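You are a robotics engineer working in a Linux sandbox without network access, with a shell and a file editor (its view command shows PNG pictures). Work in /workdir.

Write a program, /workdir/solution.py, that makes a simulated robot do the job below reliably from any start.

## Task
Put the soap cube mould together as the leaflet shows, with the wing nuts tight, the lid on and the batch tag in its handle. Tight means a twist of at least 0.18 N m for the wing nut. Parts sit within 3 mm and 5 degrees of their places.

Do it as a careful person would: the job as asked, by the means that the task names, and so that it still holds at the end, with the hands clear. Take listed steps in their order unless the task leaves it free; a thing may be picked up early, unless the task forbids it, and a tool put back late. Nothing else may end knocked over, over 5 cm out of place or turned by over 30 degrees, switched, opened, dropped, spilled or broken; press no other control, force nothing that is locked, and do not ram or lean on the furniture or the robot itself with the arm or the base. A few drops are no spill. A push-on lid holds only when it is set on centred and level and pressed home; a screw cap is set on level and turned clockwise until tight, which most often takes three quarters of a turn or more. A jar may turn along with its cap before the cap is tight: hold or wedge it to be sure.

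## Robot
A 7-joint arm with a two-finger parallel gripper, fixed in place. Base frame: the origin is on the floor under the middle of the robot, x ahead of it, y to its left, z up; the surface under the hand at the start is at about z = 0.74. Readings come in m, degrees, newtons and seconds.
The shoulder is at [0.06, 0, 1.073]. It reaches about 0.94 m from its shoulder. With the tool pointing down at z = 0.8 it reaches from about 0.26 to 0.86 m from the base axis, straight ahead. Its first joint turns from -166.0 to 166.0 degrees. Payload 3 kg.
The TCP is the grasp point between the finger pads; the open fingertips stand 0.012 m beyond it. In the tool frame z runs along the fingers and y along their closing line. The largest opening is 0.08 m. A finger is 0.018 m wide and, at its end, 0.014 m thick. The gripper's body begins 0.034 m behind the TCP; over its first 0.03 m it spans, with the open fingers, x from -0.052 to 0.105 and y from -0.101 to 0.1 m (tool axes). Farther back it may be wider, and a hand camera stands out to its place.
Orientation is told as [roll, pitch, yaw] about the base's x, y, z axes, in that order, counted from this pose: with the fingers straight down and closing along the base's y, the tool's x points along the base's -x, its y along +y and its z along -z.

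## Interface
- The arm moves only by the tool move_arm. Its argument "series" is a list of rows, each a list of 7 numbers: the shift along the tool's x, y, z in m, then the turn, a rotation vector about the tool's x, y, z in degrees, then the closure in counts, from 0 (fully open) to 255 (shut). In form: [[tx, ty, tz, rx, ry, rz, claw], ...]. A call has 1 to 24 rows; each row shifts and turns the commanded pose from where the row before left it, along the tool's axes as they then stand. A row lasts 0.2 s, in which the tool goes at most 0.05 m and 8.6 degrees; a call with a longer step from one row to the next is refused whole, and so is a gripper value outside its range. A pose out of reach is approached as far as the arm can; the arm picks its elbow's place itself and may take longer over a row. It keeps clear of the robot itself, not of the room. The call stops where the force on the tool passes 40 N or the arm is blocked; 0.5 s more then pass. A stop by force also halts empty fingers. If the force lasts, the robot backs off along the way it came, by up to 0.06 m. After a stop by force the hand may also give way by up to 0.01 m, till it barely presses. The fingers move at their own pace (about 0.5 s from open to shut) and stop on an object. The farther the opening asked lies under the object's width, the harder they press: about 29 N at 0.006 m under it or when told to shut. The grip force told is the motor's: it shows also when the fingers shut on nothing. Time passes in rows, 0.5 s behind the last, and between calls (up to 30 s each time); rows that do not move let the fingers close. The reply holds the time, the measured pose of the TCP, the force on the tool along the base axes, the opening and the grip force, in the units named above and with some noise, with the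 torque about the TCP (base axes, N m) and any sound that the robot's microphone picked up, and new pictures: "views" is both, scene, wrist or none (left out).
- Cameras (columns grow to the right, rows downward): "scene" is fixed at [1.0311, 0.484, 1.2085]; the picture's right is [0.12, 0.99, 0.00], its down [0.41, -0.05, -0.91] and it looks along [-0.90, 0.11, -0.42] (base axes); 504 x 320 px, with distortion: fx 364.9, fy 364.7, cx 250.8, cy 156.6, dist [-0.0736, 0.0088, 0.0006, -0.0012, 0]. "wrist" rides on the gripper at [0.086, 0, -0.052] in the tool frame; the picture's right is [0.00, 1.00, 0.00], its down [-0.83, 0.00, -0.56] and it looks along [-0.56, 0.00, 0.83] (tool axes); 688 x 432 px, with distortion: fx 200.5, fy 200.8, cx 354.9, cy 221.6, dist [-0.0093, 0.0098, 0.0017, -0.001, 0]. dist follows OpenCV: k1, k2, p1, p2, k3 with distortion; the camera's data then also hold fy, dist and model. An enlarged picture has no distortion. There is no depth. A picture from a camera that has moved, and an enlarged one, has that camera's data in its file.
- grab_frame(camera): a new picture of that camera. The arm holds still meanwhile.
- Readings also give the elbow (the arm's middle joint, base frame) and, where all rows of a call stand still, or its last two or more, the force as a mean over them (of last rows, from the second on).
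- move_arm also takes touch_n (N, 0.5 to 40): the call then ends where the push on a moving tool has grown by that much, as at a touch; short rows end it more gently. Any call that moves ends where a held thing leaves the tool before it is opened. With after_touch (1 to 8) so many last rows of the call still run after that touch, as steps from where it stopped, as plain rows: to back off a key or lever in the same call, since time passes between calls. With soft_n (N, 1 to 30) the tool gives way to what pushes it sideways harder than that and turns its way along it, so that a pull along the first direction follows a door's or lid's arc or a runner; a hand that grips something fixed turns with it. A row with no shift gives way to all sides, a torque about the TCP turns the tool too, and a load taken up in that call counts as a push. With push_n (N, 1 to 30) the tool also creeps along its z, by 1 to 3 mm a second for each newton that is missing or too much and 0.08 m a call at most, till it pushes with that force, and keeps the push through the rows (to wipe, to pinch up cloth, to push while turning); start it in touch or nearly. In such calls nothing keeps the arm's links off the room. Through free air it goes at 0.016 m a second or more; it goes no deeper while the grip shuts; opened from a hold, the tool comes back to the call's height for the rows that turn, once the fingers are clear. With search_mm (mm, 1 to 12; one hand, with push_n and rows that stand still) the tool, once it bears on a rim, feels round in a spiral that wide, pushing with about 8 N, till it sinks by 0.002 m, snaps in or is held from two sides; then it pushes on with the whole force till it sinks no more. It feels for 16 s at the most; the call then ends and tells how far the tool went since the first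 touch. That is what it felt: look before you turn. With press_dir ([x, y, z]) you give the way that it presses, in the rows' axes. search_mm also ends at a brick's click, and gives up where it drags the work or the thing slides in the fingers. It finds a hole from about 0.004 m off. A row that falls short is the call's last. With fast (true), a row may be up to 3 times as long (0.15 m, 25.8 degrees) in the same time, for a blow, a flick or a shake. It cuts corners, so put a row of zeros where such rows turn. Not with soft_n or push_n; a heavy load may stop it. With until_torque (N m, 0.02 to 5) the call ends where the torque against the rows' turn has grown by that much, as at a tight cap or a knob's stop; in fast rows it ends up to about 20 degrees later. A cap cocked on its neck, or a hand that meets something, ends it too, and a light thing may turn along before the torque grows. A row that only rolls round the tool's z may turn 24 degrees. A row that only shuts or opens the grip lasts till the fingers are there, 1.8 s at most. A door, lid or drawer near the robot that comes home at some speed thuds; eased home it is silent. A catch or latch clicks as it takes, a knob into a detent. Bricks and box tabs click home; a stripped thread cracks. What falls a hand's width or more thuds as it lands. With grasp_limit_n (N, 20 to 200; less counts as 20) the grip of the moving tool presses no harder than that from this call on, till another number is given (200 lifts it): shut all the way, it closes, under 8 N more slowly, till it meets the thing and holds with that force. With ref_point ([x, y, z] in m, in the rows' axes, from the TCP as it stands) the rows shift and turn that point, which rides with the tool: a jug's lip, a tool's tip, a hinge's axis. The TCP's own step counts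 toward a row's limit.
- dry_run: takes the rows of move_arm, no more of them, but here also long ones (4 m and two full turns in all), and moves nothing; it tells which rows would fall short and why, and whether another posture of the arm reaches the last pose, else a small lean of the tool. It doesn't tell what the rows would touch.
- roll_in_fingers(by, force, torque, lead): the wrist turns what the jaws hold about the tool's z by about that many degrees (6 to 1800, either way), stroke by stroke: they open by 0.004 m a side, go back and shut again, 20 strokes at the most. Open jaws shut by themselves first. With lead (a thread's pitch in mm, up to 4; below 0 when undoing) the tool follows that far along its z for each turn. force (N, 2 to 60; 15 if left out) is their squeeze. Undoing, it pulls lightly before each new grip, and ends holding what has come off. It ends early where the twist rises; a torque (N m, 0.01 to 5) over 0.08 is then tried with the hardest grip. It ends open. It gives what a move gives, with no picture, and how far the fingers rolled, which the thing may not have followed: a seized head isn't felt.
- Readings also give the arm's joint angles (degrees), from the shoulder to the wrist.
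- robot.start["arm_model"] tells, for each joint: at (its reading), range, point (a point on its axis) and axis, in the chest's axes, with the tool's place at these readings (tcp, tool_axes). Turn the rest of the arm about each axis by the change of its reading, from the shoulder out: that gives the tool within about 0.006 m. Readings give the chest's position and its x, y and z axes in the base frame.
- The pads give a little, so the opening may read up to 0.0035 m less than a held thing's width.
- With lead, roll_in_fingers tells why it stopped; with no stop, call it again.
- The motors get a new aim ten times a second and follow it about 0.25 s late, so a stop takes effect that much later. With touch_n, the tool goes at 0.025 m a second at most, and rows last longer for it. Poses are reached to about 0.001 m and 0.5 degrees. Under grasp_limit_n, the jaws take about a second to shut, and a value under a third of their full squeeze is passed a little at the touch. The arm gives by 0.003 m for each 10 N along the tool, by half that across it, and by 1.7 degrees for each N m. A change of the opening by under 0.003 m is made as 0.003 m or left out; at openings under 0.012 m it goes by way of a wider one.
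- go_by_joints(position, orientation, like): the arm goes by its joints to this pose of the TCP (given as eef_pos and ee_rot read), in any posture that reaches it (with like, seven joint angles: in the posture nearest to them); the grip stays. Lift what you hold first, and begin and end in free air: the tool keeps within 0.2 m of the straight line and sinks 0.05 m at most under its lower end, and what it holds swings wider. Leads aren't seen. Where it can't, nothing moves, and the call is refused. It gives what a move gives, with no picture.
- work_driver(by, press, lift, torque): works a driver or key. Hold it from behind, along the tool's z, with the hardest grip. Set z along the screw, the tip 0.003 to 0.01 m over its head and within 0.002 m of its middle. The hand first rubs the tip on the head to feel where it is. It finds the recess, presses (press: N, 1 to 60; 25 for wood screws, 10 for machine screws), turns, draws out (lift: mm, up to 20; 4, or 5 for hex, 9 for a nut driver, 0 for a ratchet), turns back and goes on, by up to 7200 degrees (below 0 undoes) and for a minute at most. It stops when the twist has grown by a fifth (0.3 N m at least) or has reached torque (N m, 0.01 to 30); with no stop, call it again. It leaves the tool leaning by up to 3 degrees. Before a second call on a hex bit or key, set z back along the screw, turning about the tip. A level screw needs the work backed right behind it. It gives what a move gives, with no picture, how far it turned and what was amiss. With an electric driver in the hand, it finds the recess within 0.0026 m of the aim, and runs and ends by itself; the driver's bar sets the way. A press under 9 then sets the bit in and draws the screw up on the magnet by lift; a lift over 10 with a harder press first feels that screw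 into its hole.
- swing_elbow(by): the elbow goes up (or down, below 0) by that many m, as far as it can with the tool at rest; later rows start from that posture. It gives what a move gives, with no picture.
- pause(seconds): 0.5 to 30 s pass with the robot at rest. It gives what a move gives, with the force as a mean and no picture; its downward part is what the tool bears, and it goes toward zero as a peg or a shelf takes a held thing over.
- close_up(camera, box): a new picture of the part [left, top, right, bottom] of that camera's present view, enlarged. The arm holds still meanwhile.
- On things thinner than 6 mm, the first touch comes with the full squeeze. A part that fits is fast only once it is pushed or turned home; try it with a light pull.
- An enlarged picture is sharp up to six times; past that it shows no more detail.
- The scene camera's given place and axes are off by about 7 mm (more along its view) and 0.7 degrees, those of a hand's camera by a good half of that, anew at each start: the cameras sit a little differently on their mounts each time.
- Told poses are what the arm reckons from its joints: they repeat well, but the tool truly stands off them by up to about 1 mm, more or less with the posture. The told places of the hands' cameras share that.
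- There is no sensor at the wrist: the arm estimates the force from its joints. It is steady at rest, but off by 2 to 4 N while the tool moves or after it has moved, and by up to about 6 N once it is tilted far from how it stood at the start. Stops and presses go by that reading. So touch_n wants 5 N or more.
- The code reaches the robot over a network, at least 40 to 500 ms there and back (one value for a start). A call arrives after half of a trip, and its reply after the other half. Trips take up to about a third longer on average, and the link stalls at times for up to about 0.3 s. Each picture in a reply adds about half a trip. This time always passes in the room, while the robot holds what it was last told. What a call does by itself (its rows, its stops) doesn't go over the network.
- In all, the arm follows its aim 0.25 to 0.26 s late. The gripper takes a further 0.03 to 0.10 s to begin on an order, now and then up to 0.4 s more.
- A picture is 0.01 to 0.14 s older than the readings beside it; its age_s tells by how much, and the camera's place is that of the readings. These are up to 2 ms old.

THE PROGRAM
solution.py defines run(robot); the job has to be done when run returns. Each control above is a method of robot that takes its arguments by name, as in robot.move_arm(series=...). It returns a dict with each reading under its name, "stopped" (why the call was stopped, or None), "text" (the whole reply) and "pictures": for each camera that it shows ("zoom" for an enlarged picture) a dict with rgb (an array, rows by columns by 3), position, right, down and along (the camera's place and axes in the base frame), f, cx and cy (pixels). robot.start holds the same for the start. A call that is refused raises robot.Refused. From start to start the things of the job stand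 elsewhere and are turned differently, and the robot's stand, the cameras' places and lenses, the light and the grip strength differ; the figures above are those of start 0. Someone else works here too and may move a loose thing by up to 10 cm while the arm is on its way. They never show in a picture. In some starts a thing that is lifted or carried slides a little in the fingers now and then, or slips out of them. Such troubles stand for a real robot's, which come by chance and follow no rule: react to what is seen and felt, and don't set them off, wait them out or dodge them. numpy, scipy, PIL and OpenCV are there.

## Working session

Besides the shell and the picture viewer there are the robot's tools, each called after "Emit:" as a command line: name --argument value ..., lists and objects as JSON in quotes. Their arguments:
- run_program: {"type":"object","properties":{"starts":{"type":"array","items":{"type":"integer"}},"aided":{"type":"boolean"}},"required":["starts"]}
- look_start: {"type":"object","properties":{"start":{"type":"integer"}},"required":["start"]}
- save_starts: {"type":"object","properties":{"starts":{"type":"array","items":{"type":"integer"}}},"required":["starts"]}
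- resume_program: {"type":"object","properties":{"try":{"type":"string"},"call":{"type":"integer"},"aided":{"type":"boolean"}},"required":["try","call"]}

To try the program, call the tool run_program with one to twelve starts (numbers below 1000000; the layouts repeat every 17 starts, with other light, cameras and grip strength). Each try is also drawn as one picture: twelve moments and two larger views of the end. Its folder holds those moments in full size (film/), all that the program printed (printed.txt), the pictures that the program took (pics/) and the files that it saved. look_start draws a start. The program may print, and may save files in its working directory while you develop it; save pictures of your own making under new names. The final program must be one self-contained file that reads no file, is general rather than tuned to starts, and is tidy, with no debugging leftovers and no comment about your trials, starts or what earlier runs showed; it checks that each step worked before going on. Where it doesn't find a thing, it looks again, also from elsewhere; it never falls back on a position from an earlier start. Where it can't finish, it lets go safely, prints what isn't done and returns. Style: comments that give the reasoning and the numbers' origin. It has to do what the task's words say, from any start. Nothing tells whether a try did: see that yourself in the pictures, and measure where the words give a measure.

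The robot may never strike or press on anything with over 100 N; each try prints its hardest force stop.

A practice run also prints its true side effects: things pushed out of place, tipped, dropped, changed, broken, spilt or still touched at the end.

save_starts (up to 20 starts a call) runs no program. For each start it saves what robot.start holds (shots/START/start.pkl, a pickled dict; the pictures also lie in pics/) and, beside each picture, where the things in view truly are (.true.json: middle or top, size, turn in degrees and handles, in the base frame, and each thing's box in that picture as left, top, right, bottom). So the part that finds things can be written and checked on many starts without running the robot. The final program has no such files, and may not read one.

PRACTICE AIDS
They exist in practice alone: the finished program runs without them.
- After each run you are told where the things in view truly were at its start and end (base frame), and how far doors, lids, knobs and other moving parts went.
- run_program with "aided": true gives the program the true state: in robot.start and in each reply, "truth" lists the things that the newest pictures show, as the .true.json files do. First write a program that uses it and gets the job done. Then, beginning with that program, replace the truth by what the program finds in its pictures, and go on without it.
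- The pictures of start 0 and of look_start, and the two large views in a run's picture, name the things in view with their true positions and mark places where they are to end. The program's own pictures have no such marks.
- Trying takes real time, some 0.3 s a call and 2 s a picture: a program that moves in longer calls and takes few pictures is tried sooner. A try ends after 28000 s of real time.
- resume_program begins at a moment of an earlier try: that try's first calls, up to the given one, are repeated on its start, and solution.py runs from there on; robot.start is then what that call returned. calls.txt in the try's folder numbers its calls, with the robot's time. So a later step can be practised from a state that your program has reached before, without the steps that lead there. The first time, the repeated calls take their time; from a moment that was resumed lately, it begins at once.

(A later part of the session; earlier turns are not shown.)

```bash
cd /workdir && cat src/g_bench.py
```

```text
# ------------------------------------------------------------------------------ keeping track of things

KIT = {LONG_WALL: 2, LID: 1, BAR: 2, TAG: 1, SHORT_DIVIDER: 4, SHORT_WALL: 2, LONG_DIVIDER: 2, NUT: 4}
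DROPPED_IN = [shape for shape in KIT if shape is not NUT]
# The kit is laid out along the base, mostly in front of it. The search takes in the table's whole length.
FIELD_MIDDLE, FIELD = shift(y=-0.05), (0.66, 0.32)


def levels_of(shape):
    """Where a part may stand, over the mat. A bar lies on its rests or on the other bar; anything may be off the mat."""
    return (REST_HEIGHT, REST_HEIGHT + BAR_HEIGHT * MM, 0, -MAT_THICKNESS) if shape is BAR else (0, -MAT_THICKNESS)


class Bench:
    """What is known of the things on the table, and the looks that keep that up to date."""

    def __init__(self, arm):
        self.arm, self.base, self.mat = arm, None, None
        self.white = np.full(3, 160.0)  # a usual white, until the liner has been seen
        self.loose = []  # parts on the table, in the robot's frame
        self.built = []  # parts in the mould, in the base's frame
        self.fixtures = []  # the table, the mat, and the racks and rests on it
        self.snags = []  # where the fingers have met something
        self.table, self.ground, self.rounds = None, None, 0

    def mould(self, base=None):
        base = self.base if base is None else base
        return [Part(BASE, base), *(Part(part.shape, base @ part.place) for part in self.built)]

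    def outline(self):
        return apply(self.base, BASE.corners())

    def around(self, part=None):
        return [other for other in self.loose if other is not part] + self.mould()

    def obstacles(self):
        return self.fixtures + self.snags + self.around()

    def note_snag(self, tool, opening):
        """Keeps later plans from putting a finger where one has met something."""
        self.snags.append(Part(SNAG, tool @ shift(y=opening / 2 + 0.007)))

    def look_down(self, point, yaw, away=0.36):
        """A wide view from straight above a point, or none if the arm can't get there."""
        arm = self.arm
        try:
            arm.travel(arm.viewpoint(point, yaw, away, lean=20, slant=0))
        except Trouble:
            return []
        corners = [(i * 0.7 * away, j * 1.1 * away, 0) for i in (-1, 1) for j in (-1, 1)]
        return [arm.look(apply(standing(point, yaw), corners))]

    def find_base(self):
        """The scene camera says roughly where the base is; failing that, the hand camera goes round."""
        arm = self.arm
        level = TABLE + MAT_THICKNESS + BASE_HEIGHT * MM
        in_reach = shift(*arm.shoulder[:2], level)
        bearings = arm.bearing(arm.tool[:3, 3]) + np.array([0, 40, -40, 80, -80])
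        overviews = (view for bearing in bearings
                     for view in self.look_down(apply(in_reach @ turn('z', bearing), (0.6, 0, 0)), bearing, 0.42))
        for overview in itertools.chain([View(arm.lenses['scene'], arm.room_camera)], overviews):
            for guess in itertools.islice(LevelMap([overview], in_reach, (0.9, 0.9)).guesses(BASE, self.white, 0.2), 2):
                views = self.look_down(guess[:3, 3], arm.bearing(guess[:3, 3])) or [overview]
                for place in itertools.islice(LevelMap(views, guess, (0.25, 0.25)).guesses(BASE, self.white, 0.2), 1):
                    fit = fit_part(Part(BASE, place), views, (0.01, 0.01, 0.01, 1, 1, 2), (0.008, 0.008, 0.012, 0, 0, 2))
                    dbg('base', guess[:3, 3] * 1e3, yaw_of(guess), fit.place[:3, 3] * 1e3, yaw_of(fit.place), fit.support)
                    if fit.support > 0.6:
                        # Both ways round are alike; its y is taken to point away from the robot.
                        across = arm.bearing(place[:3, 3]) - 90
                        self.base = standing(fit.place[:3, 3], across + wrap(yaw_of(fit.place) - across, 180))
                        return
        raise Trouble('the base was not found')

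    def calibrate(self):
        """Six views of the base, turned and leaning against each other, show how the hand camera sits."""
        arm, views = self.arm, []
        for yaw, lean, slant in ((0, 0, 20), (0, 20, 0), (90, -20, 42), (90, 0, 20), (180, 20, 0), (180, 0, 20)):
            with contextlib.suppress(Trouble):
                arm.travel(arm.viewpoint(self.base[:3, 3], yaw_of(self.base) + yaw, 0.26, lean, slant))
                views.append(arm.look(self.outline()))
        base, arm.mount = calibrate(views, self.base, arm.mount)
        self.base = upright(base)
        self.mat = raised(self.base, -BASE_HEIGHT * MM)
        liner = apply(self.base, np.outer(np.linspace(-0.08, 0.08, 21), (1, 0, 0)))
        self.white = np.median([view.sample(view.project(liner)[None]) for view in views], axis=(0, 1, 2))
        view = arm.look_from_room(apply(self.base, 1.3 * BASE.corners()))
        spread = (0.01, 0.01, 0.01, 0.7, 0.7, 0.7)
        fit = fit_part(Part(BASE, self.base), [view], spread, (0.025, 0.025, 0.02, 0, 0, 0))
        fit = fit_part(Part(BASE, fit.place), [view], spread, (0.004, 0.004, 0.004, 0, 0, 1.5))
        dbg('room camera', mmdeg(to_step(inv(self.base) @ fit.place)), fit.support, self.white)
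        if fit.support > 0.4:
            arm.room_camera = self.base @ inv(fit.place) @ arm.room_camera

    def find_mould(self):
        """Finds the mould again, which someone may have pushed. It is known by its long walls, if it has any."""
        views = next(filter(None, (self.look_down(self.base[:3, 3], yaw_of(self.base) + yaw, 0.4) for yaw in (90, 45, 135))), [])
        marks = [part for part in self.built if part.shape is LONG_WALL] or [Part(BASE, np.eye(4))]
        chart = LevelMap(views, raised(self.base, TOP_FACES[marks[0].shape][0] * MM), (0.32, 0.28))
        guesses = [place @ way @ inv(mark.place) for place in itertools.islice(chart.guesses(marks[0].shape, self.white), 3)
                   for way in BOTH_WAYS for mark in marks]
        fits = [Fit(views, [Freedom(self.mould(base), (0.005, 0.005, 0.001, 0.15, 0.15, 2), (0.008, 0.008, 0, 0, 0, 2))])
                for base in [self.base, *guesses] if abs(wrap(yaw_of(base) - yaw_of(self.base))) < 90]
        best = max(fits, key=lambda fit: fit.support)
        dbg('  mould again', mmdeg(to_step(inv(self.base) @ best.place)), [round(fit.support, 2) for fit in fits])
        if best.support < 0.4:
            raise Trouble('the mould was not found again')
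        self.base = standing((*best.place[:2, 3], self.base[2, 3]), yaw_of(best.place))

    def look_round(self):
        """A row of views along the table. Every other round is taken from between and beyond the last one's places."""
        self.rounds += 1
        xs, y = ((-0.36, -0.18, 0, 0.18, 0.36), -0.07) if self.rounds % 2 else ((-0.42, -0.27, -0.09, 0.09, 0.27, 0.45), -0.11)
        return [view for x in xs for view in self.look_down(apply(self.mat, (x, y, 0)), yaw_of(self.mat) + 90)]

    def missing(self, shape):
        return KIT[shape] - sum(part.shape is shape for part in self.built + self.loose)

    def on_table(self, point, margin=0.0):
        """Whether a point lies on the table and before the leaflet, which stands 70 mm behind the base."""
        x, y, _ = apply(inv(self.mat), point)
        return min(0.62 - abs(x), 0.16 - y, apply(inv(self.table.place), point)[1]) > margin

    def find_standing(self, shape, views):
        for level in levels_of(shape):
            yield from find_parts(shape, views, raised(self.mat @ FIELD_MIDDLE, level), FIELD, self.white, self.around())

    def first_survey(self):
        """Finds the parts as they were laid out, and with them their racks and rests."""
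        views = self.look_round()
        mat, self.table = find_mat_and_table(views, self.mat @ FIELD_MIDDLE, FIELD, self.white)
        self.fixtures = [mat, self.table]
        for shape in DROPPED_IN:
            for part in itertools.islice(self.find_standing(shape, views), KIT[shape]):
                self.loose.append(part)
                foot = raised(part.place, self.mat[2, 3] - part.place[2, 3])
                if shape in RACKS:
                    self.fixtures.append(Part(RACKS[shape], foot))
                elif shape is BAR:
                    self.fixtures += [Part(BAR_REST, foot @ shift(x)) for x in (-0.04, 0.04)]
        dbg('survey', len(views), 'views, missing', [shape.name for shape in KIT if self.missing(shape)])
        if any(map(self.missing, DROPPED_IN)):
            self.survey()

    def survey(self, with_nuts=False):
        """Checks the known parts and searches for the others. Nuts are only looked for once they are wanted."""
        views = []
        for _ in range(2):
            views += self.look_round()
            self.follow_mat(views)
            self.loose = [part for part in self.loose if part.shape is not NUT and (
                part.fallen or fit_standing(part, nearest_views(views, part.place, 2), self.around(part)).support > 0.5)]
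            for shape in filter(self.missing, DROPPED_IN):
                self.search(shape, views)
            if with_nuts:
                self.search_nuts(views)
            dbg('survey', len(views), 'views, missing', [shape.name for shape in KIT if self.missing(shape)])
            if not any(map(self.missing, KIT if with_nuts else DROPPED_IN)):
                return

    def search(self, shape, views):
        """Looks closely wherever a missing part may be: where one seems to stand, where there is most of its
        colour, and at the mould, on whose walls a wall's colour doesn't show."""
        stands = [part.middle() for part in itertools.islice(self.find_standing(shape, views), self.missing(shape))]
        coloured = (apply(place, shape.middle[:3, 3]) for place in Silhouettes(shape, views, self.white, self.around()).places())
        seen, doubtful = [], []
        for spot in [*stands, *itertools.islice(coloured, 12), self.base[:3, 3]]:
            if self.missing(shape) and self.on_table(spot) and all(np.linalg.norm((spot - other)[:2]) > 0.06 for other in seen):
                seen.append(spot)
                part, support = self.measure(shape, spot)
                # A true fit finds 0.7 of the edges or more, unless other things cover much; a false one finds up to 0.6.
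                if support > 0.68:
                    self.loose.append(part)
                elif support > 0.55:
                    doubtful.append((support, part))
        if doubtful and self.missing(shape):
            self.loose.append(max(doubtful, key=lambda entry: entry[0])[1])

    def measure(self, shape, spot):
        """The part near a spot, however it lies, and the support that views from three sides give it."""
        arm, views = self.arm, []
        arm.jaws(arm.WIDEST)
        for side, lean, slant in ((-60, 0, 28), (0, 15, 5), (60, 0, 28)):
            with contextlib.suppress(Trouble):
                arm.travel(arm.viewpoint(spot, arm.bearing(spot) + side, 0.3, lean, slant))
                views.append(arm.look(spot + 0.15 * np.r_[np.eye(3)[:2], -np.eye(3)[:2]]))
        if len(views) < 2:
            return None, 0
        self.follow_mat(views)
        # Seen edge on, a plate that stands shows little colour. The leaflet shows much of every part's.
        stands = (part.place for part in self.find_standing(shape, views) if np.linalg.norm(part.middle() - spot) < 0.1)
        lies = (box for box in Silhouettes(shape, views, self.white, self.around()).places() if self.on_table(Part(shape, box).middle()))
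        boxes = [*itertools.islice(stands, 1), *itertools.islice(lies, 4)]
        if not boxes:
            return None, 0
        fit = fit_fallen(shape, boxes, views, self.white, self.around())
        sunk = min(0, Part(shape, fit.place).gap_to(self.fixtures[:2]))
        part, support = Part(shape, raised(fit.place, -sunk), fallen=True), fit.support
        # Where it stands on its foot, or a plate in its rack, a fit that knows this is the finer one.
        level = self.mat[2, 3] + min(levels_of(shape), key=lambda level: abs(self.mat[2, 3] + level - part.place[2, 3]))
        racked = any(rack.shape is RACKS.get(shape) and distance(rack.place, part.place) < 0.012 for rack in self.fixtures)
        if tilt_of(part.place) < 5 and abs(level - part.place[2, 3]) < 0.004 and (racked or shape not in RACKS):
            fit = fit_standing(Part(shape, standing((*part.place[:2, 3], level), yaw_of(part.place))), views, self.around())
            if fit.support > support - 0.07:
                part, support = Part(shape, upright(fit.place)), max(fit.support, support)
        dbg('  measured', shape.name, 'near', spot * 1e3, 'at', part.middle() * 1e3, 'tilt', tilt_of(part.place), 'yaw', yaw_of(part.place), 'fallen', part.fallen, support)
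        return part, support

    def follow_mat(self, views):
        """The mat can slide with all that is on it, which its racks show."""
        racks = [part for part in self.fixtures if part.shape in RACKS.values()]
        if racks:
            slide = Freedom(racks, (0.004, 0.004, 0, 0, 0, 0.7), (0.01, 0.01, 0, 0, 0, 1.5))
            if Fit(views, [slide], self.around()).support > 0.4:
                dbg('  mat', mmdeg(slide.step))
                self.mat = slide.motion @ self.mat
                for part in self.fixtures + self.loose:
                    part.place = part.place if part is self.table else slide.motion @ part.place

    def grounds(self):
        """The heights of all that a part may lie on: table, mat, rests, racks, base, dividers, walls and bars."""
        on_base = BASE_HEIGHT + np.array([LINER, LINER + DIVIDER_HEIGHT, WALL_HEIGHT, WALL_HEIGHT + BAR_HEIGHT])
        return self.mat[2, 3] + np.r_[-MAT_THICKNESS, 0, REST_HEIGHT, RACK_HEIGHT, on_base * MM]

    def search_nuts(self, views):
        self.ground = Ground(views, self.mat @ FIELD_MIDDLE, FIELD, self.white, self.around())
        spots = list(filter(self.on_table, self.ground.spots))[:7]
        dbg('spots', *[apply(inv(self.base), spot)[:2].round(3) * 1e3 for spot in spots])
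        spots = (spot for spot in spots if not any(part.stands_over(spot, 0.008) for part in self.loose))
        for nut in itertools.islice(filter(None, map(self.measure_nut, spots)), self.missing(NUT)):
            self.loose.append(nut)

    def measure_nut(self, spot, levels=None):
        """The nut at this spot, from two views 40 degrees apart; None if there is none."""
        arm, views = self.arm, []
        for side in (-45, 45):
            arm.travel(arm.viewpoint(spot, arm.bearing(spot) + side, 0.28, slant=28))
            views.append(arm.look(spot + 0.035 * np.r_[np.eye(3), -np.eye(3)]))
        if levels is None:
            levels = self.mat[2, 3] - np.array([1, 0.5, 0]) * MAT_THICKNESS
        fit = fit_nut(views, spot, levels, self.around())
        dbg('  nut', fit.place[:3, 3] * 1e3, 'tilt', tilt_of(fit.place), 'xtilt', np.degrees(np.arcsin(fit.place[2, 0])), 'yaw', yaw_of(fit.place), 'low', apply(fit.place, NUT_HULL)[:, 2].min() * 1e3, fit.support)
        return Part(NUT, fit.place) if fit.support > 0.6 else None

    def look_at_mould(self, part):
        """Both cameras on the mould and one more part; each sees well across the other's line of sight."""
        points = np.concatenate([self.outline(), part.corners()])
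        return [self.arm.look(points), self.arm.look_from_room(points)]

    def fit_mould(self, views, freedom, least):
        """Fits the mould and one more part together, so that the cameras' errors cancel between them."""
        mould = self.mould()
        freedoms = [Freedom(mould, (0.003, 0.003, 0.001, 0.15, 0.15, 1), (0.004, 0.004, 0, 0, 0, 1))]
        freedoms += [Freedom(mould + freedom.parts, (0.001, 0.001, 0.001, 0.15, 0.15, 0.15), view=view) for view in views[1:]]
        # Built parts have some 0.6 mm of play.
        freedoms += [Freedom([part], (0.3 * MM, 0.3 * MM, 0, 0, 0, 0.12)) for part in mould[1:]]
        fit = Fit(views, [*freedoms, freedom])
        dbg('  mould', mmdeg(freedoms[0].step), fit.support_of(mould), '| part', mmdeg(freedom.step), fit.support_of(freedom.parts), fit.found(freedom.parts)[1])
        if fit.support_of(mould) < least:
            raise Trouble('the mould is not where it was')
        return fit

    def see(self, views, guesses, least=0.35):
        """The base and one more part as the hand camera sees them, and that part's support.

        The first guess at the part is the usual one; another is only believed where it explains clearly more edges.
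        What is found of the mould is kept, except for its height and level, which are calibrated.
        """
        best, merit, support = None, 0, 0
        for count, guess in enumerate(guesses):
            if count > 1 and support > 0.65:
                break
            fit = self.fit_mould(views, guess, least)
            if best is None or fit.merit_of(guess.parts) > 1.1 * merit + 1.3:
                best, merit, support = fit, fit.merit_of(guess.parts), fit.support_of(guess.parts)
        base = best.place
        for part, seen in zip(self.built, best.parts[1:]):
            part.place = inv(base) @ best.place_of(seen)
        self.base = standing((*base[:2, 3], self.base[2, 3]), yaw_of(base))
        return base, best.place_of(best.parts[-1]), support

    def bring(self, shape, in_hand, place):
        """Brings a held part to this place in the base's frame, wherever the mould is by now, and sees both."""
        arm = self.arm
        arm.travel(arm.within_reach(self.base @ place @ inv(in_hand)))
        # In its place the mould shows 0.8 of its edges or more, until the lid is on; shifted along itself, up to 0.7.
        with contextlib.suppress(Trouble):
            return self.see_in_hand(shape, in_hand, least=0.4 if shape in (LID, TAG) else 0.75)
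        self.find_mould()
        arm.travel(arm.within_reach(self.base @ place @ inv(in_hand)))
        return self.see_in_hand(shape, in_hand)

    def see_in_hand(self, shape, in_hand, least=0.35):
        """The base as the hand camera sees it, and the held part's pose in the tool's frame; it may have slid."""
        views = self.look_at_mould(Part(shape, self.arm.tool @ in_hand))
        tool = views[0].tool
        gripped = Freedom([Part(shape, tool @ in_hand)], (0.7 * MM, 0.7 * MM, 0.7 * MM, 0.5, 0.4, 0.5), pivot=tool)
        slid = [Freedom([Part(shape, tool @ turn('y', swivel) @ in_hand)], (0.006, 0.7 * MM, 0.006, 0.5, 5, 0.5),
                        (0.01, 0, 0.01, 0, 8, 0), tool) for swivel in (0, 14, -14, 28, -28)]
        base, place, support = self.see(views, [gripped, *slid], least)
        if support < 0.45:
            raise Trouble(f'the {shape.name} is not seen in the hand')
        return base, inv(tool) @ place

    def see_in_seat(self, seat):
        """The part in a seat, in the base's frame; None if the seat is empty. It may be home, or hang in its guides."""
        target = self.base @ self.target(seat)
        seated = Freedom([Part(seat.shape, target)], (MM, MM, MM, 0.7, 0.7, 0.5))
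        swivel = np.degrees(0.012 / seat.shape.size[0])
        hanging = [Freedom([Part(seat.shape, raised(target, height))], (MM, MM, 0.006, 0.7, swivel, 0.5), (0, 0, 0.006, 0, swivel, 0))
                   for height in np.arange(0.004, seat.entry, 0.012)]
        base, place, support = self.see(self.look_at_mould(seated.parts[0]), [seated, *hanging])
        dbg('  in seat', mmdeg(to_step(inv(base @ seat.place) @ place)), support)
        # The edges of other parts give an empty seat a support of up to 0.45, and of up to 0.6 over it.
        home = seat.height_of(inv(base) @ place) < 0.003
        return Part(seat.shape, inv(base) @ place) if support > (0.55 if home else 0.66) else None

    def target(self, seat):
        """The seat on the base, with each of its ends carried along by the guide that is nearest to it."""
        guides = [part for part in self.built if part.shape is seat.guide]
        if not guides:
            return seat.place
        ends = apply(seat.place, seat.ends)
        for end in ends:
            guide = min(guides, key=lambda part: np.linalg.norm(part.seat[:3, 3] - end))
            end[:] = apply(guide.place @ inv(guide.seat), end)
        return standing((*ends.mean(axis=0)[:2], seat.place[2, 3]), heading(ends[1] - ends[0]))
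```

```bash
cd /workdir && cat src/f_plan.py src/z_run.py
```

```text
# ------------------------------------------------------------------------------- seats and grasps

BOTH_WAYS = (np.eye(4), turn('z', 180))


class Seat:
    """Where a part belongs on the base (mm, degrees), the kind of part that guides it there, and the
    height at which it meets that guide. A part without grooves may go in either way round."""

    def __init__(self, shape, position, yaw, guide, entry, either_way=False):
        self.shape, self.guide, self.entry = shape, guide, (entry - position[2]) * MM
        self.place = standing(np.array(position) * MM, yaw)
        # The studs have a ledge 12 mm under their tips. At `past` a part has passed all that can catch it.
        self.ledge = self.entry - 0.012 if shape in (LONG_WALL, BAR) else np.inf
        self.past = self.entry - (0.017 if guide is BASE else 0.008)
        self.ways = BOTH_WAYS if either_way else BOTH_WAYS[:1]
        self.ends = np.outer((-0.5, 0.5), (shape.size[0], 0, 0))

    def height_of(self, place):
        """How far the higher end of a part at this place in the base's frame is over the seat."""
        return apply(inv(self.place) @ place, self.ends)[:, 2].max()


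LID_LEVEL = LINER + DIVIDER_HEIGHT  # its ribs rest on the dividers
# The leaflet's steps. Of a pair the far one goes first. The short walls aim 0.3 mm inward, at the lead-in.
WALLS_AND_DIVIDERS = [
    *(Seat(LONG_WALL, (0, side * STUD_Y, 0), 90 - 90 * side, BASE, STUD_TOP) for side in (1, -1)),
    *(Seat(SHORT_WALL, (side * (END_GROOVE_X - 0.3), 0, 0), -90 * side, LONG_WALL, WALL_HEIGHT) for side in (1, -1)),
    *(Seat(LONG_DIVIDER, (0, y, LINER), 0, SHORT_WALL, WALL_HEIGHT, True) for y in CROSS_Y[::-1]),
    *(Seat(SHORT_DIVIDER, (x, 0, LINER), 90, LONG_WALL, WALL_HEIGHT, True) for x in CROSS_X)]
BARS = [Seat(BAR, (side * STUD_X, 0, WALL_HEIGHT), 90, BASE, STUD_TOP, True) for side in (1, -1)]
NUTS = [Seat(NUT, (i * STUD_X, j * STUD_Y, WALL_HEIGHT + BAR_HEIGHT), 0, BASE, STUD_TOP)
        for i, j in ((1, 1), (-1, -1), (-1, 1), (1, -1))]
LID_AND_TAG = [Seat(LID, (0, 0, LID_LEVEL), 0, BASE, WALL_HEIGHT + BAR_HEIGHT, True),
               Seat(TAG, (0, 0, LID_LEVEL + LID_HEIGHT - SLOT_DEPTH), 0, LID, LID_LEVEL + LID_HEIGHT, True)]

# How a part is held (mm): the width between the pads, the TCP's height over the part's foot, how far off the middle
# the grasp may be, how much higher, and by how many degrees rolled over.
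Hold = collections.namedtuple('Hold', 'width height along highers rolls', defaults=((0, 4), range(-18, 19, 2)))
# The pads lie 14 to 18 mm deep. A bar is thinner, so the fingers go past its foot where there is room.
HOLDS = {LONG_WALL: Hold(20, 45, 30), SHORT_WALL: Hold(11.7, 46, 45), LONG_DIVIDER: Hold(3, 42, 80),
         SHORT_DIVIDER: Hold(3, 42, 40), LID: Hold(19, 30, 30), TAG: Hold(2.2, 48, 20),
         BAR: Hold(35.8, 6.8, 60, (0, 3.5, 7, 8.2, 9.5, 11), (0,))}
RACK_LEAN = 12  # the slots are 5.7 mm wide and 12 mm deep


class Grasp:
    """The tool on a part: `along` it from its middle, the camera at one end or the other, pitched about
    the closing line. For more reach it may come rolled over; the part then lines up with the pads.
    For more room under the hand it may grip `higher` than is usual."""

    def __init__(self, hold, along, end, pitch, roll, higher):
        self.along, self.end, self.pitch, self.roll = along * MM, end, pitch, roll
        self.width, self.height = hold.width * MM, (hold.height + higher) * MM
        self.opening = self.width + 11 * MM
        self.awkwardness = (along / 40) ** 2 + (pitch / 9) ** 2 + (roll / 3) ** 2 + higher
        self.flat = hold.width > hold.height

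    @property
    def tool(self):
        """The tool in the frame of the part that it holds."""
        return shift(self.along, 0, self.height) @ turn('y', self.pitch) @ turn('z', self.end) @ DOWN

    def at(self, part):
        """The tool's pose for taking the part."""
        if self.flat:
            # Rolled over, the hand goes deeper, till its upper finger is down at the part too.
            return part.place @ turn('x', self.roll) @ shift(z=-self.width / 2 * np.sin(np.radians(abs(self.roll)))) @ self.tool
        # A plate in its rack leans with the tool, about the middle of the slot.
        lean = np.clip(self.roll, -RACK_LEAN, RACK_LEAN) if part.shape in RACKS and not part.fallen else 0
        leaning = part.place @ shift(z=4 * MM) @ turn('x', lean) @ shift(z=self.height - 4 * MM)
        return leaning @ turn('x', self.roll - lean) @ shift(z=-self.height) @ self.tool


@functools.lru_cache
def grasps_for(hold):
    grid = itertools.product(np.linspace(-1, 1, 11) * hold.along, (0, 180), range(-28, 29, 4), hold.rolls, hold.highers)
    return [Grasp(hold, *choice) for choice in grid]


def hand_clear(tool, opening, parts, margin=1.5 * MM):
    """Whether the hand keeps off these parts; the wrist too, if the hand leans enough to bring that down."""
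    hand = Part(draw_hand(round(opening / MM)), tool)
    near = (part for part in parts if distance(part.place, tool) < 0.16 + part.shape.radii[2])
    return (all(hand.gap_to([part]) > margin for part in near)
            and (not 28 < tilt_of(tool @ DOWN) < 70 or Part(WRIST, tool).gap_to(parts) > 0))


def grasps_on(arm, part, hold, around):
    """The grasps on a part that the arm reaches with the hand clear of the parts around, the plainest first."""
    # With the camera at one end the last joint may be near its stop, which leaves it no room to go on.
    cramped = {end: max(0, 30 - arm.wrist_room(part.place @ turn('z', end) @ DOWN)) for end in (0, 180)}
    for grasp in sorted(grasps_for(hold), key=lambda grasp: grasp.awkwardness + cramped[grasp.end] / 5):
        tool = grasp.at(part)
        if arm.spare_reach(tool) > 0 and all(hand_clear(tool, *jaws) for jaws in ((grasp.opening, around), (grasp.width, around, MM))) and arm.reaches(tool):
            yield grasp


def plan(arm, part, hold, target, ways, entry, around):
    """The plainest grasp that also serves at the target, with the way round that the part goes there; or None."""
    # Of two ways round, the one with the smaller swing keeps the part's ends off the surroundings.
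    ways = sorted(ways, key=lambda way: abs(wrap(yaw_of(target @ way) - yaw_of(part.place))))
    for grasp, way in ((grasp, way) for grasp in grasps_on(arm, part, hold, around) for way in ways):
        tool = target @ way @ grasp.tool
        if arm.reaches(tool) and arm.reaches(raised(tool, entry + 5 * MM)) and hand_clear(tool, grasp.opening, around, MM):
            return grasp, way
    return None


# All the quarter turns of a box, except those that only swap its sides.
QUARTER_TURNS = [pose(rotation=matrix) for matrix in Rotation.create_group('O').as_matrix().round() if matrix[:, 1].sum() > 0]


def boxes_of(part):
    """The part as a plain box that stands on one of its lower faces and fits between the jaws, the most level first.

    Yields the quarter turn from the part's axes to the box's, the box, and how to hold it.
    """
    middle = part.place @ part.shape.middle
    for quarter in sorted(QUARTER_TURNS, key=lambda quarter: -(middle @ quarter)[2, 2]):
        length, width, height = np.abs(part.shape.size / MM @ quarter[:3, :3])
        if (middle @ quarter)[2, 2] < 0.5:
            return
        if part.shape is LID and np.array_equal(quarter, np.eye(4)):
            yield quarter, part, HOLDS[LID]
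        elif width < 60:
            box = Part(draw_plain(part.shape.name, (length, width, height)), middle @ quarter @ shift(z=-height / 2 * MM), fallen=True)
            # The fingers are planned to end 2.3 mm over its foot, and feel their way on. Any higher over a plate's
            # edge, one may ride up on it and wedge. Rolled by 16 degrees, the other edge is at the pad's upper end.
            highers = (0,) if height < 5 else (0, 1.5, 3)
            yield quarter, box, Hold(width, max(height - 3, 14.6), max(length / 2 - 12, 0), highers, range(-16, 17, 2))


def levelled(box, grounds, obstacles):
    """The box laid level on the lowest of these grounds that has room for it; None if it would have to climb."""
    middle = box.middle()
    lying = (Part(box.shape, standing((*middle[:2], level), yaw_of(box.place)), fallen=True)
             for level in grounds if level < middle[2] + 0.005)
    return next((box for box in lying if box.gap_to(obstacles) > -0.7 * MM), None)


def is_borne(box, obstacles):
    """Whether a level box has something under it at least 3 mm to each side of its middle."""
    foot = np.array(list(itertools.product(np.linspace(-0.5, 0.5, 45), np.linspace(-0.5, 0.5, 23), [0]))) * box.shape.size
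    borne = foot[np.min([other.gaps(apply(raised(box.place, -1.5 * MM), foot)) for other in obstacles], axis=0) < 0]
    return all(np.any(borne @ turn('z', way)[:3, 0] > 3 * MM) for way in range(0, 360, 15))


# ------------------------------------------------------------------------------------------- the job

TRIES = 8  # at one seat, each after a new look at everything


def let_go(arm):
    """Puts what the hand holds back where it came from, and takes the hand up."""
    if arm.load is not None:
        taken_at, _ = arm.load
        if arm.opening > 0.5 * MM:
            with contextlib.suppress(Trouble):
                arm.travel(arm.within_reach(raised(taken_at, 0.025)), taken_at)
                arm.move(raised(taken_at, -0.003), speed=0.02, touch_n=8)
        arm.release()
    if arm.aim[2, 3] < TABLE + 0.12:
        arm.move(arm.within_reach(arm.aim @ shift(z=-0.025)), speed=0.06)
    arm.rise()


def work(arm, bench, todo):
    builder, nut_fitter = Builder(arm, bench), NutFitter(arm, bench)
    failures = 0
    while todo:
        seat = todo[0]
        dbg(save_state(arm, bench, todo))
        try:
            if failures:
                let_go(arm)
                bench.find_mould()
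            (nut_fitter if seat.shape is NUT else builder).put_in(seat, again=failures > 0)
        except Trouble as trouble:
            failures += 1
            if failures >= TRIES:
                raise
            print(f'{trouble}; looking again')
        else:
            failures = 0
            arm.barred.clear()
            bench.snags.clear()
            todo.pop(0)


def run(robot):
    arm = Arm(robot)
    bench = Bench(arm)
    todo = [*WALLS_AND_DIVIDERS, *BARS, *NUTS, *LID_AND_TAG]
    try:
        arm.unhook()
        bench.find_base()
        bench.calibrate()
        bench.first_survey()
        work(arm, bench, todo)
    except Exception as trouble:  # whatever it is, the hand still has to let go safely
        dbg(_tb.format_exc()[-900:] if not isinstance(trouble, Trouble) else '')
        print(f'Stopped: {trouble}. Not done: {", ".join(seat.shape.name for seat in todo)}.')
    with contextlib.suppress(Trouble):
        let_go(arm)
```

```bash
cd /workdir && cat src/h_build.py
```

```text
# ------------------------------------------------------------------------- parts that drop into place

class Builder:
    """Takes the parts that drop into their seats, and puts them there."""
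    TOUCH = 10       # N; the force reading wanders by up to 4 N in a move
    HOME = 2.2 * MM  # the task allows 3 mm, and the height of a part's end is measured to about 0.8 mm
    # A part that catches is lifted a little and let down again, off by these (mm, mm, degrees). The arm
    # meets a pose to about 0.5 mm, which is about the play; along a thin plate the cameras can be 1.5 mm off.
    NUDGES = np.concatenate([size * np.array((
        (0, 0, 0), (0, 0, 0), (0, 0, 0), (0, 1, 0), (0, -1, 0), (1, 0, 0), (-1, 0, 0), (0, 0, 0.6), (0, 0, -0.6),
        (1, 1, 0), (-1, -1, 0), (1, -1, 0), (-1, 1, 0))) for size in ((0.7, 0.7, 0.7), (1.6, 1, 1))])
    # On the studs' ledge a part has 1.1 mm of play, twice that under it. Slid to and fro (mm along it, across it
    # and down, at 3 N a mm) it finds the way; the grip's give takes up half of such a stroke.
    ZIGZAG = ((0, 0, -1), (0, 2.5, -2), (0, -2.5, -2.5), (1.5, 2.5, -3), (1.5, -2.5, -3.5), (-1.5, 2.5, -4),
              (-1.5, -2.5, -4.5), (0, 0, -5))

    def __init__(self, arm, bench):
        self.arm, self.bench = arm, bench
        self.doubted = set()  # the kinds of part that seemed shifted, and have been searched for since

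    def put_in(self, seat, again):
        """On a second try the seat is looked at first: the part may have slipped out of the fingers over it."""
        arm, bench = self.arm, self.bench
        part = None
        if again:
            arm.travel(arm.overhead(max((bench.base @ seat.place @ way @ DOWN for way in BOTH_WAYS), key=arm.wrist_room)))
            part = self.take_home(seat, bench.see_in_seat(seat))
            if part is None:
                bench.survey()
        part = part or self.take_home(seat, self.fetch(seat))
        if part is None:
            raise Trouble(f'the {seat.shape.name} has not stayed in its seat')
        foot = standing((*part.place[:2, 3], seat.place[2, 3]), yaw_of(part.place))
        bench.built.append(Part(seat.shape, foot, seat.place))

    def take_home(self, seat, seen):
        """Grips a part that is seen to hang in its guides, and takes it the rest of the way.

        Returns it once it is home; None if there is none to be had there.
        """
        arm, bench = self.arm, self.bench
        for _ in range(4):
            if seen is None or seat.height_of(seen.place) < self.HOME:
                return seen
            part = Part(seat.shape, bench.base @ seen.place, fallen=True)
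            planned = plan(arm, part, HOLDS[seat.shape], bench.base @ bench.target(seat), BOTH_WAYS[:1], 0, bench.obstacles())
            if not planned:
                return None
            grasp, way = planned
            dbg('===== again', seat.shape.name, 'grasp', round(grasp.along * 1e3), grasp.pitch, grasp.roll, grasp.height * 1e3)
            self.close_on(part, grasp)
            if not arm.holds(grasp.width):
                arm.release()
                return None
            seen = self.insert(seat, way, *bench.see_in_hand(seat.shape, inv(grasp.tool)))
        raise Trouble(f'the {seat.shape.name} hangs in its guides')

    def fetch(self, seat):
        """Takes a part from the table to its seat. Returns what is seen in the seat afterwards."""
        bench = self.bench
        if seat.shape is LONG_WALL:
            self.make_room()
        # The fingers that reach past a bar's foot come to stand on the short wall, so it may be let go 7 mm early.
        target = raised(bench.base @ bench.target(seat), 0.007 if seat.shape is BAR else 0)

        def effort(part):
            """The upper of two goes first, then a fallen one, then one that needs no turning round, then the nearest."""
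            swing = min(abs(wrap(yaw_of(target @ way) - yaw_of(part.place))) for way in seat.ways)
            on_top = any(other.stands_over(part.middle(), 0) and other.middle()[2] < part.middle()[2] for other in like)
            return not on_top, not part.fallen, swing > 120, distance(part.place, target)

        like = [part for part in bench.loose if part.shape is seat.shape]
        if not like:
            raise Trouble(f'no {seat.shape.name} was found')
        part = min(like, key=effort)
        bench.loose.remove(part)
        moves = 0
        while not (planned := plan(self.arm, part, HOLDS[seat.shape], target, seat.ways, seat.entry, bench.obstacles())):
            moves += 1
            if moves > 4:
                raise Trouble(f'no grasp on the {seat.shape.name} serves at its seat')
            part = self.rearrange(part)
        grasp, way = planned
        dbg('=====', seat.shape.name, 'grasp', round(grasp.along * 1e3), grasp.pitch, grasp.roll, grasp.height * 1e3, 'yaw', round(tool_yaw(grasp.at(part))), 'way', yaw_of(way), 'fallen' * part.fallen, 't', self.arm.reply['t'])
        self.take(part, grasp)
        return self.insert(seat, way, *bench.bring(seat.shape, inv(grasp.tool), raised(bench.target(seat), seat.entry + 0.02) @ way))

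    def make_room(self):
        """Beside a standing wall the hand can't get down to a bar, so such a bar is first laid across the other one."""
        arm, bench = self.arm, self.bench
        walls = [Part(seat.shape, bench.base @ seat.place) for seat in WALLS_AND_DIVIDERS if seat.shape is LONG_WALL]
        bars = [part for part in bench.loose if part.shape is BAR]
        shut_in = [bar for bar in bars if not any(grasps_on(arm, bar, HOLDS[BAR], walls))]
        if len(shut_in) != 1 or len(bars) != 2:
            return
        bar, lower = shut_in[0], next(part for part in bars if part not in shut_in)
        # 7 mm off the middle, it is still well balanced, and the fingers pass the lower bar nearer to its own middle.
        target = lower.place @ shift(z=BAR_HEIGHT * MM) @ turn('z', 90) @ shift(0.007)
        bench.loose.remove(bar)
        planned = not lower.fallen and plan(arm, bar, HOLDS[BAR], target, BOTH_WAYS, 0, bench.obstacles())
        if not planned:
            bench.loose.append(self.rearrange(bar))
            return
        grasp, way = planned
        dbg('===== make room', round(grasp.along * 1e3), grasp.pitch, grasp.roll, grasp.height * 1e3)
        self.take(bar, grasp)
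        tool = target @ way @ grasp.tool
        arm.travel(raised(tool, 0.015))
        if not arm.holds(grasp.width):
            raise Trouble('a clamp bar has slipped out of the fingers')
        arm.move(raised(tool, -2 * MM), speed=0.025, touch_n=6)
        arm.release()
        bench.loose.append(Part(BAR, target @ way))

    def plan_lay_out(self, part):
        """How to take a part as it lies to the free end of the table.

        Lying on a face, it can only be pinched by its edges. It is left with its top over the table's edge, where
        the fingers get at both faces. A wall, bar or lid that is the right way up is set on its foot. Any other
        is let go leaning by 30 degrees, so that it falls on a face.
        Returns the part as a box, the grasp, the tool's pose for setting it down, and whether it lies on a face.
        """
        bench, shape = self.bench, part.shape
        for quarter, box, hold in boxes_of(part):
            on_face = quarter[2, 1] == 1 and shape is not BAR
            stays = on_face or quarter[2, 2] == 1 and shape not in RACKS
            yard = bench.table.place @ shift(max(0.07, box.shape.size[0] / 2 + 0.008), 0.035 if on_face else 0.09)
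            # The plan leaves 12 mm under the part, which may slide or swivel in the fingers.
            target = yard @ shift(z=0.012) @ (turn('z', 180) if stays else turn('x', -30))
            if planned := plan(self.arm, box, hold, target, BOTH_WAYS[:1] if on_face else BOTH_WAYS, 0.03, bench.obstacles()):
                grasp, way = planned
                dbg('===== lay out', shape.name, 'on face', on_face, 'stays', stays, 'grasp', round(grasp.along * 1e3), grasp.pitch, grasp.roll, grasp.height * 1e3, 'yaw', round(tool_yaw(grasp.at(box))))
                return box, grasp, target @ way @ grasp.tool, on_face
        return None

    def lay_out(self, box, grasp, setting, on_face):
        arm, bench = self.arm, self.bench
        self.take(box, grasp, by_edges=grasp.flat)
        arm.travel(raised(setting, 0.03), setting)
        arm.move(raised(setting, -0.018), speed=0.012, touch_n=6)
        dbg('  set down', mmdeg(to_step(inv(setting) @ arm.tool)), arm.force, arm.opening * 1e3)
        arm.release()
        if on_face:
            # Now that it lies flat, it is pinched afresh and slid out till its middle is 5 mm from the edge.
            arm.move(raised(setting, -0.019), speed=0.006, touch_n=5)
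            arm.move(raised(arm.aim, 0.5 * MM))
            arm.grip(grasp.opening, gently=True)
            dbg('  pinched', arm.opening * 1e3, arm.force, arm.tool[2, 3] * 1e3)
            arm.move(shift(*-0.03 * bench.table.place[:3, 1]) @ arm.aim, speed=0.03, rest=1)
            arm.release()
        arm.move(arm.aim @ shift(z=-0.03), speed=0.05)
        return (setting @ inv(grasp.tool))[:3, 3]

    def plan_drag(self, part):
        """The shortest slide that leaves a part level with room for a grasp, and the tool's pose for pressing on its top."""
        arm, bench, obstacles = self.arm, self.bench, self.bench.obstacles()
        _, box, hold = next(boxes_of(part))
        dip = min(part.gap_to(obstacles), 0) - 2 * MM  # as measured, it may dip into what it lies on
        top = [apply(box.place, box.shape.size * (along, 0, 1)) for along in (0, 0.2, -0.2, 0.4, -0.4)]
        presses = [standing(point, yaw) @ turn('y', lean) @ shift(-np.sign(lean) * FINGER_SIDE, 0, FINGER_END) @ DOWN
                   for point, lean, yaw in itertools.product(top, (0, 12, -12, 24, -24, 36, -36), range(0, 360, 15))]
        presses = [tool for tool in presses if hand_clear(tool, 0, obstacles, MM) and arm.reaches(tool)]
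        ways = [turn('z', yaw_of(box.place) + way)[:3, 0] for way in range(0, 360, 15)]

        @functools.lru_cache(None)
        def lying(way, steps):
            return levelled(box.moved(0.004 * steps * ways[way]), bench.grounds(), obstacles)

        @functools.lru_cache(None)
        def passes(way, steps):
            slide = 0.004 * steps * ways[way]
            return not steps or (passes(way, steps - 1) and bench.on_table(part.middle() + slide, 0.05)
                                 and (part.moved(slide).gap_to(obstacles) > dip or lying(way, steps) is not None))

        def serves(way, steps):
            return (passes(way, steps) and lying(way, steps) is not None and is_borne(lying(way, steps), obstacles)
                    and any(grasps_on(arm, lying(way, steps), hold._replace(highers=hold.highers[-1:], rolls=(0,)), obstacles)))

        for least, way in itertools.product(range(3, 48, 2), range(len(ways))) if presses else ():
            if serves(way, least):
                # It goes up to 12 mm farther than it has to.
                steps = next(steps for steps in range(least + 3, 0, -1) if serves(way, steps))
                slides = np.outer(np.linspace(0.004, 0.004 * steps, 5), ways[way])
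                for tool in presses:
                    if all(hand_clear(shift(*slide) @ tool, 0, obstacles, MM) for slide in slides) and arm.reaches(shift(*slides[-1]) @ tool):
                        dbg('===== drag', part.shape.name, 'by', slides[-1] * 1e3, 'lean', tilt_of(tool @ DOWN), 'yaw', tool_yaw(tool), 'at', apply(inv(box.place), tool[:3, 3]) * 1e3)
                        return tool, slides[-1]
        return None

    def drag(self, tool, slide):
        """Slides a part along under the shut fingers, whose rubber holds it better than the ground does."""
        arm = self.arm
        arm.travel(arm.within_reach(raised(tool, 0.07)), tool)
        arm.jaws(0)
        arm.move(raised(tool, -0.005), speed=0.015, touch_n=6)
        dbg('  on top', mmdeg(to_step(inv(tool) @ arm.tool)), arm.force)
        arm.move(shift(*slide) @ arm.aim, speed=0.04, push_n=7)
        dbg('  dragged', (arm.tool[:3, 3] - tool[:3, 3]) * 1e3, arm.force)
        arm.aim = arm.tool
        arm.move(arm.within_reach(raised(arm.aim, 0.03)), speed=0.05)

    def rearrange(self, part):
        """Moves a part that no grasp takes to its seat as it lies. Returns it as it is found afterwards."""
        if planned := self.plan_lay_out(part):
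            spot = self.lay_out(*planned)
        elif planned := self.plan_drag(part):
            self.drag(*planned)
            spot = part.middle() + planned[1]
        else:
            raise Trouble(f'the hand finds no room at the {part.shape.name}')
        found, support = self.bench.measure(part.shape, spot)
        if support < 0.6:
            raise Trouble(f'the {part.shape.name} is not where it was moved to')
        return found

    def look_again(self, part, grasp):
        """A last look, from over everything and from beside the part: seen edge on, a plate doesn't show where it ends."""
        arm, tool = self.arm, grasp.at(part)
        lookouts = (shift(*side * part.place[:3, 1]) @ raised(tool, self.bench.mat[2, 3] + 0.13 - tool[2, 3]) for side in (-0.05, 0.05))
        arm.travel(arm.within_reach(min(lookouts, key=lambda pose: abs(arm.spare_reach(pose) - arm.EASY_SPARE))), tool)
        arm.jaws(0.05)
        fit = fit_standing(part, [arm.look(part.corners())], self.bench.around())
        dbg('  part ', mmdeg(fit.freedoms[0].step), fit.support, fit.cross_support, len(fit.weights))
        shifted = fit.cross_support < 0.66 and part.shape not in self.doubted
        if shifted or fit.support < 0.6 or abs(wrap(yaw_of(fit.place) - yaw_of(part.place))) > 90:
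            self.doubted.add(part.shape)
            raise Trouble(f'the {part.shape.name} is not where it was')
        part.place = upright(fit.place)

    def close_on(self, part, grasp, by_edges=False):
        """Grips a part. For a pinch by its edges the fingers go on by up to 4.5 mm, till they meet the ground."""
        arm, tool = self.arm, grasp.at(part)
        before = arm.within_reach(tool @ shift(z=-0.025))
        if part.fallen:
            arm.travel(arm.overhead(before), tool)
        arm.jaws(grasp.opening + (0 if grasp.flat else 0.08 * np.sin(np.radians(abs(grasp.roll)))))
        above = arm.within_reach(raised(before, 0.045))
        # The room round a fallen part is less well known, so there the whole way down ends at a touch.
        stopped = arm.move(above, before, **({'touch_n': 1.5 * self.TOUCH} if part.fallen else {}))
        if stopped or arm.move(tool, speed=0.025, touch_n=self.TOUCH, rest=1) and distance(arm.tool, tool) > 2 * MM:
            self.bench.note_snag(tool, grasp.opening)
            raise Trouble(f'the fingers met something beside the {part.shape.name}')
        if by_edges:
            arm.move(arm.within_reach(tool @ shift(z=4.5 * MM)), speed=0.006, touch_n=5)
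            dbg('  at ground', mmdeg(to_step(inv(tool) @ arm.tool)), arm.force)
        arm.grip(grasp.opening, gently=by_edges)

    def take(self, part, grasp, by_edges=False):
        """Grips a part and lifts it clear."""
        arm = self.arm
        if not part.fallen:
            self.look_again(part, grasp)
        self.close_on(part, grasp, by_edges)
        # A plate comes out of its rack the way that it leans.
        tool = grasp.at(part)
        held = tool @ inv(grasp.tool)
        up = (held if part.shape in RACKS and tilt_of(held) < 20 else np.eye(4))[:3, 2]
        arm.move(arm.within_reach(shift(*0.025 * up) @ arm.aim), speed=0.04)
        dbg('  lifted', arm.opening * 1e3, arm.force, arm.torque)
        if not arm.holds(grasp.width, 3 * MM if by_edges else 0):
            raise Trouble(f'the fingers missed the {part.shape.name}')
        if abs(tool[2, 1]) > 0.5:
            # The hand is turned upright before it goes over anything.
            arm.rise()
            arm.travel(arm.within_reach(tool_pose(arm.aim[:3, 3], tool_yaw(tool))))

    def insert(self, seat, way, base, in_hand):
        """Lowers the held part into its seat and lets go. Returns what is seen in the seat then.

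        A part that catches at one end swivels between the pads under less force than the arm can feel.
        So it first goes slowly a little way into its guides, and goes on once both ends are seen to be in.
        """
        arm, bench = self.arm, self.bench

        def lowest():
            """How low the part can go, if fingers that reach past its foot are to stay clear of what it will stand on."""
            return 1.2 * MM - apply(inv(in_hand), FINGER_CORNERS)[:, 2].min()

        def tool_over(height, nudge):
            off = standing((nudge[0] * MM, nudge[1] * MM, max(height, lowest())), nudge[2])
            return base @ bench.target(seat) @ off @ way @ inv(in_hand)

        def higher_end():
            return seat.height_of(inv(base) @ arm.tool @ in_hand)

        for nudge in self.NUDGES:
            height = min(higher_end(), seat.entry)
            inside = height < seat.past + 0.003
            start = min(height + 0.003, seat.past) if inside else height + 0.003
            arm.move(arm.within_reach(tool_over(start, nudge)), speed=0.06, rest=1)
            if inside:
                # A stop takes effect 0.25 s late, so the last of the way is slow.
                if not arm.move(tool_over(0.004, nudge), speed=0.025, touch_n=self.TOUCH):
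                    arm.move(tool_over(-0.003, nudge), speed=0.01, touch_n=self.TOUCH)
            elif abs(height - seat.ledge) < 0.003:
                arm.move(*(tool_over(seat.ledge + z * MM, np.add(nudge, (x, y, 0))) for x, y, z in self.ZIGZAG), speed=0.007, rest=1)
            else:
                arm.move(tool_over(seat.past, nudge), speed=0.012, touch_n=self.TOUCH)
            base, in_hand = bench.see_in_hand(seat.shape, in_hand)
            dbg('  down ', nudge, mmdeg(to_step(inv(base @ bench.target(seat) @ way) @ arm.tool @ in_hand)), arm.force, 'lowest', lowest() * 1e3)
            if higher_end() < max(lowest(), 0) + self.HOME:
                arm.release()
                arm.move(arm.within_reach(raised(arm.aim, 0.03)), arm.overhead(arm.aim), rest=1)
                return bench.see_in_seat(seat)
        arm.move(arm.within_reach(raised(arm.aim, seat.entry + 0.01 - higher_end())), speed=0.05)
        raise Trouble(f'the {seat.shape.name} would not go in')
```

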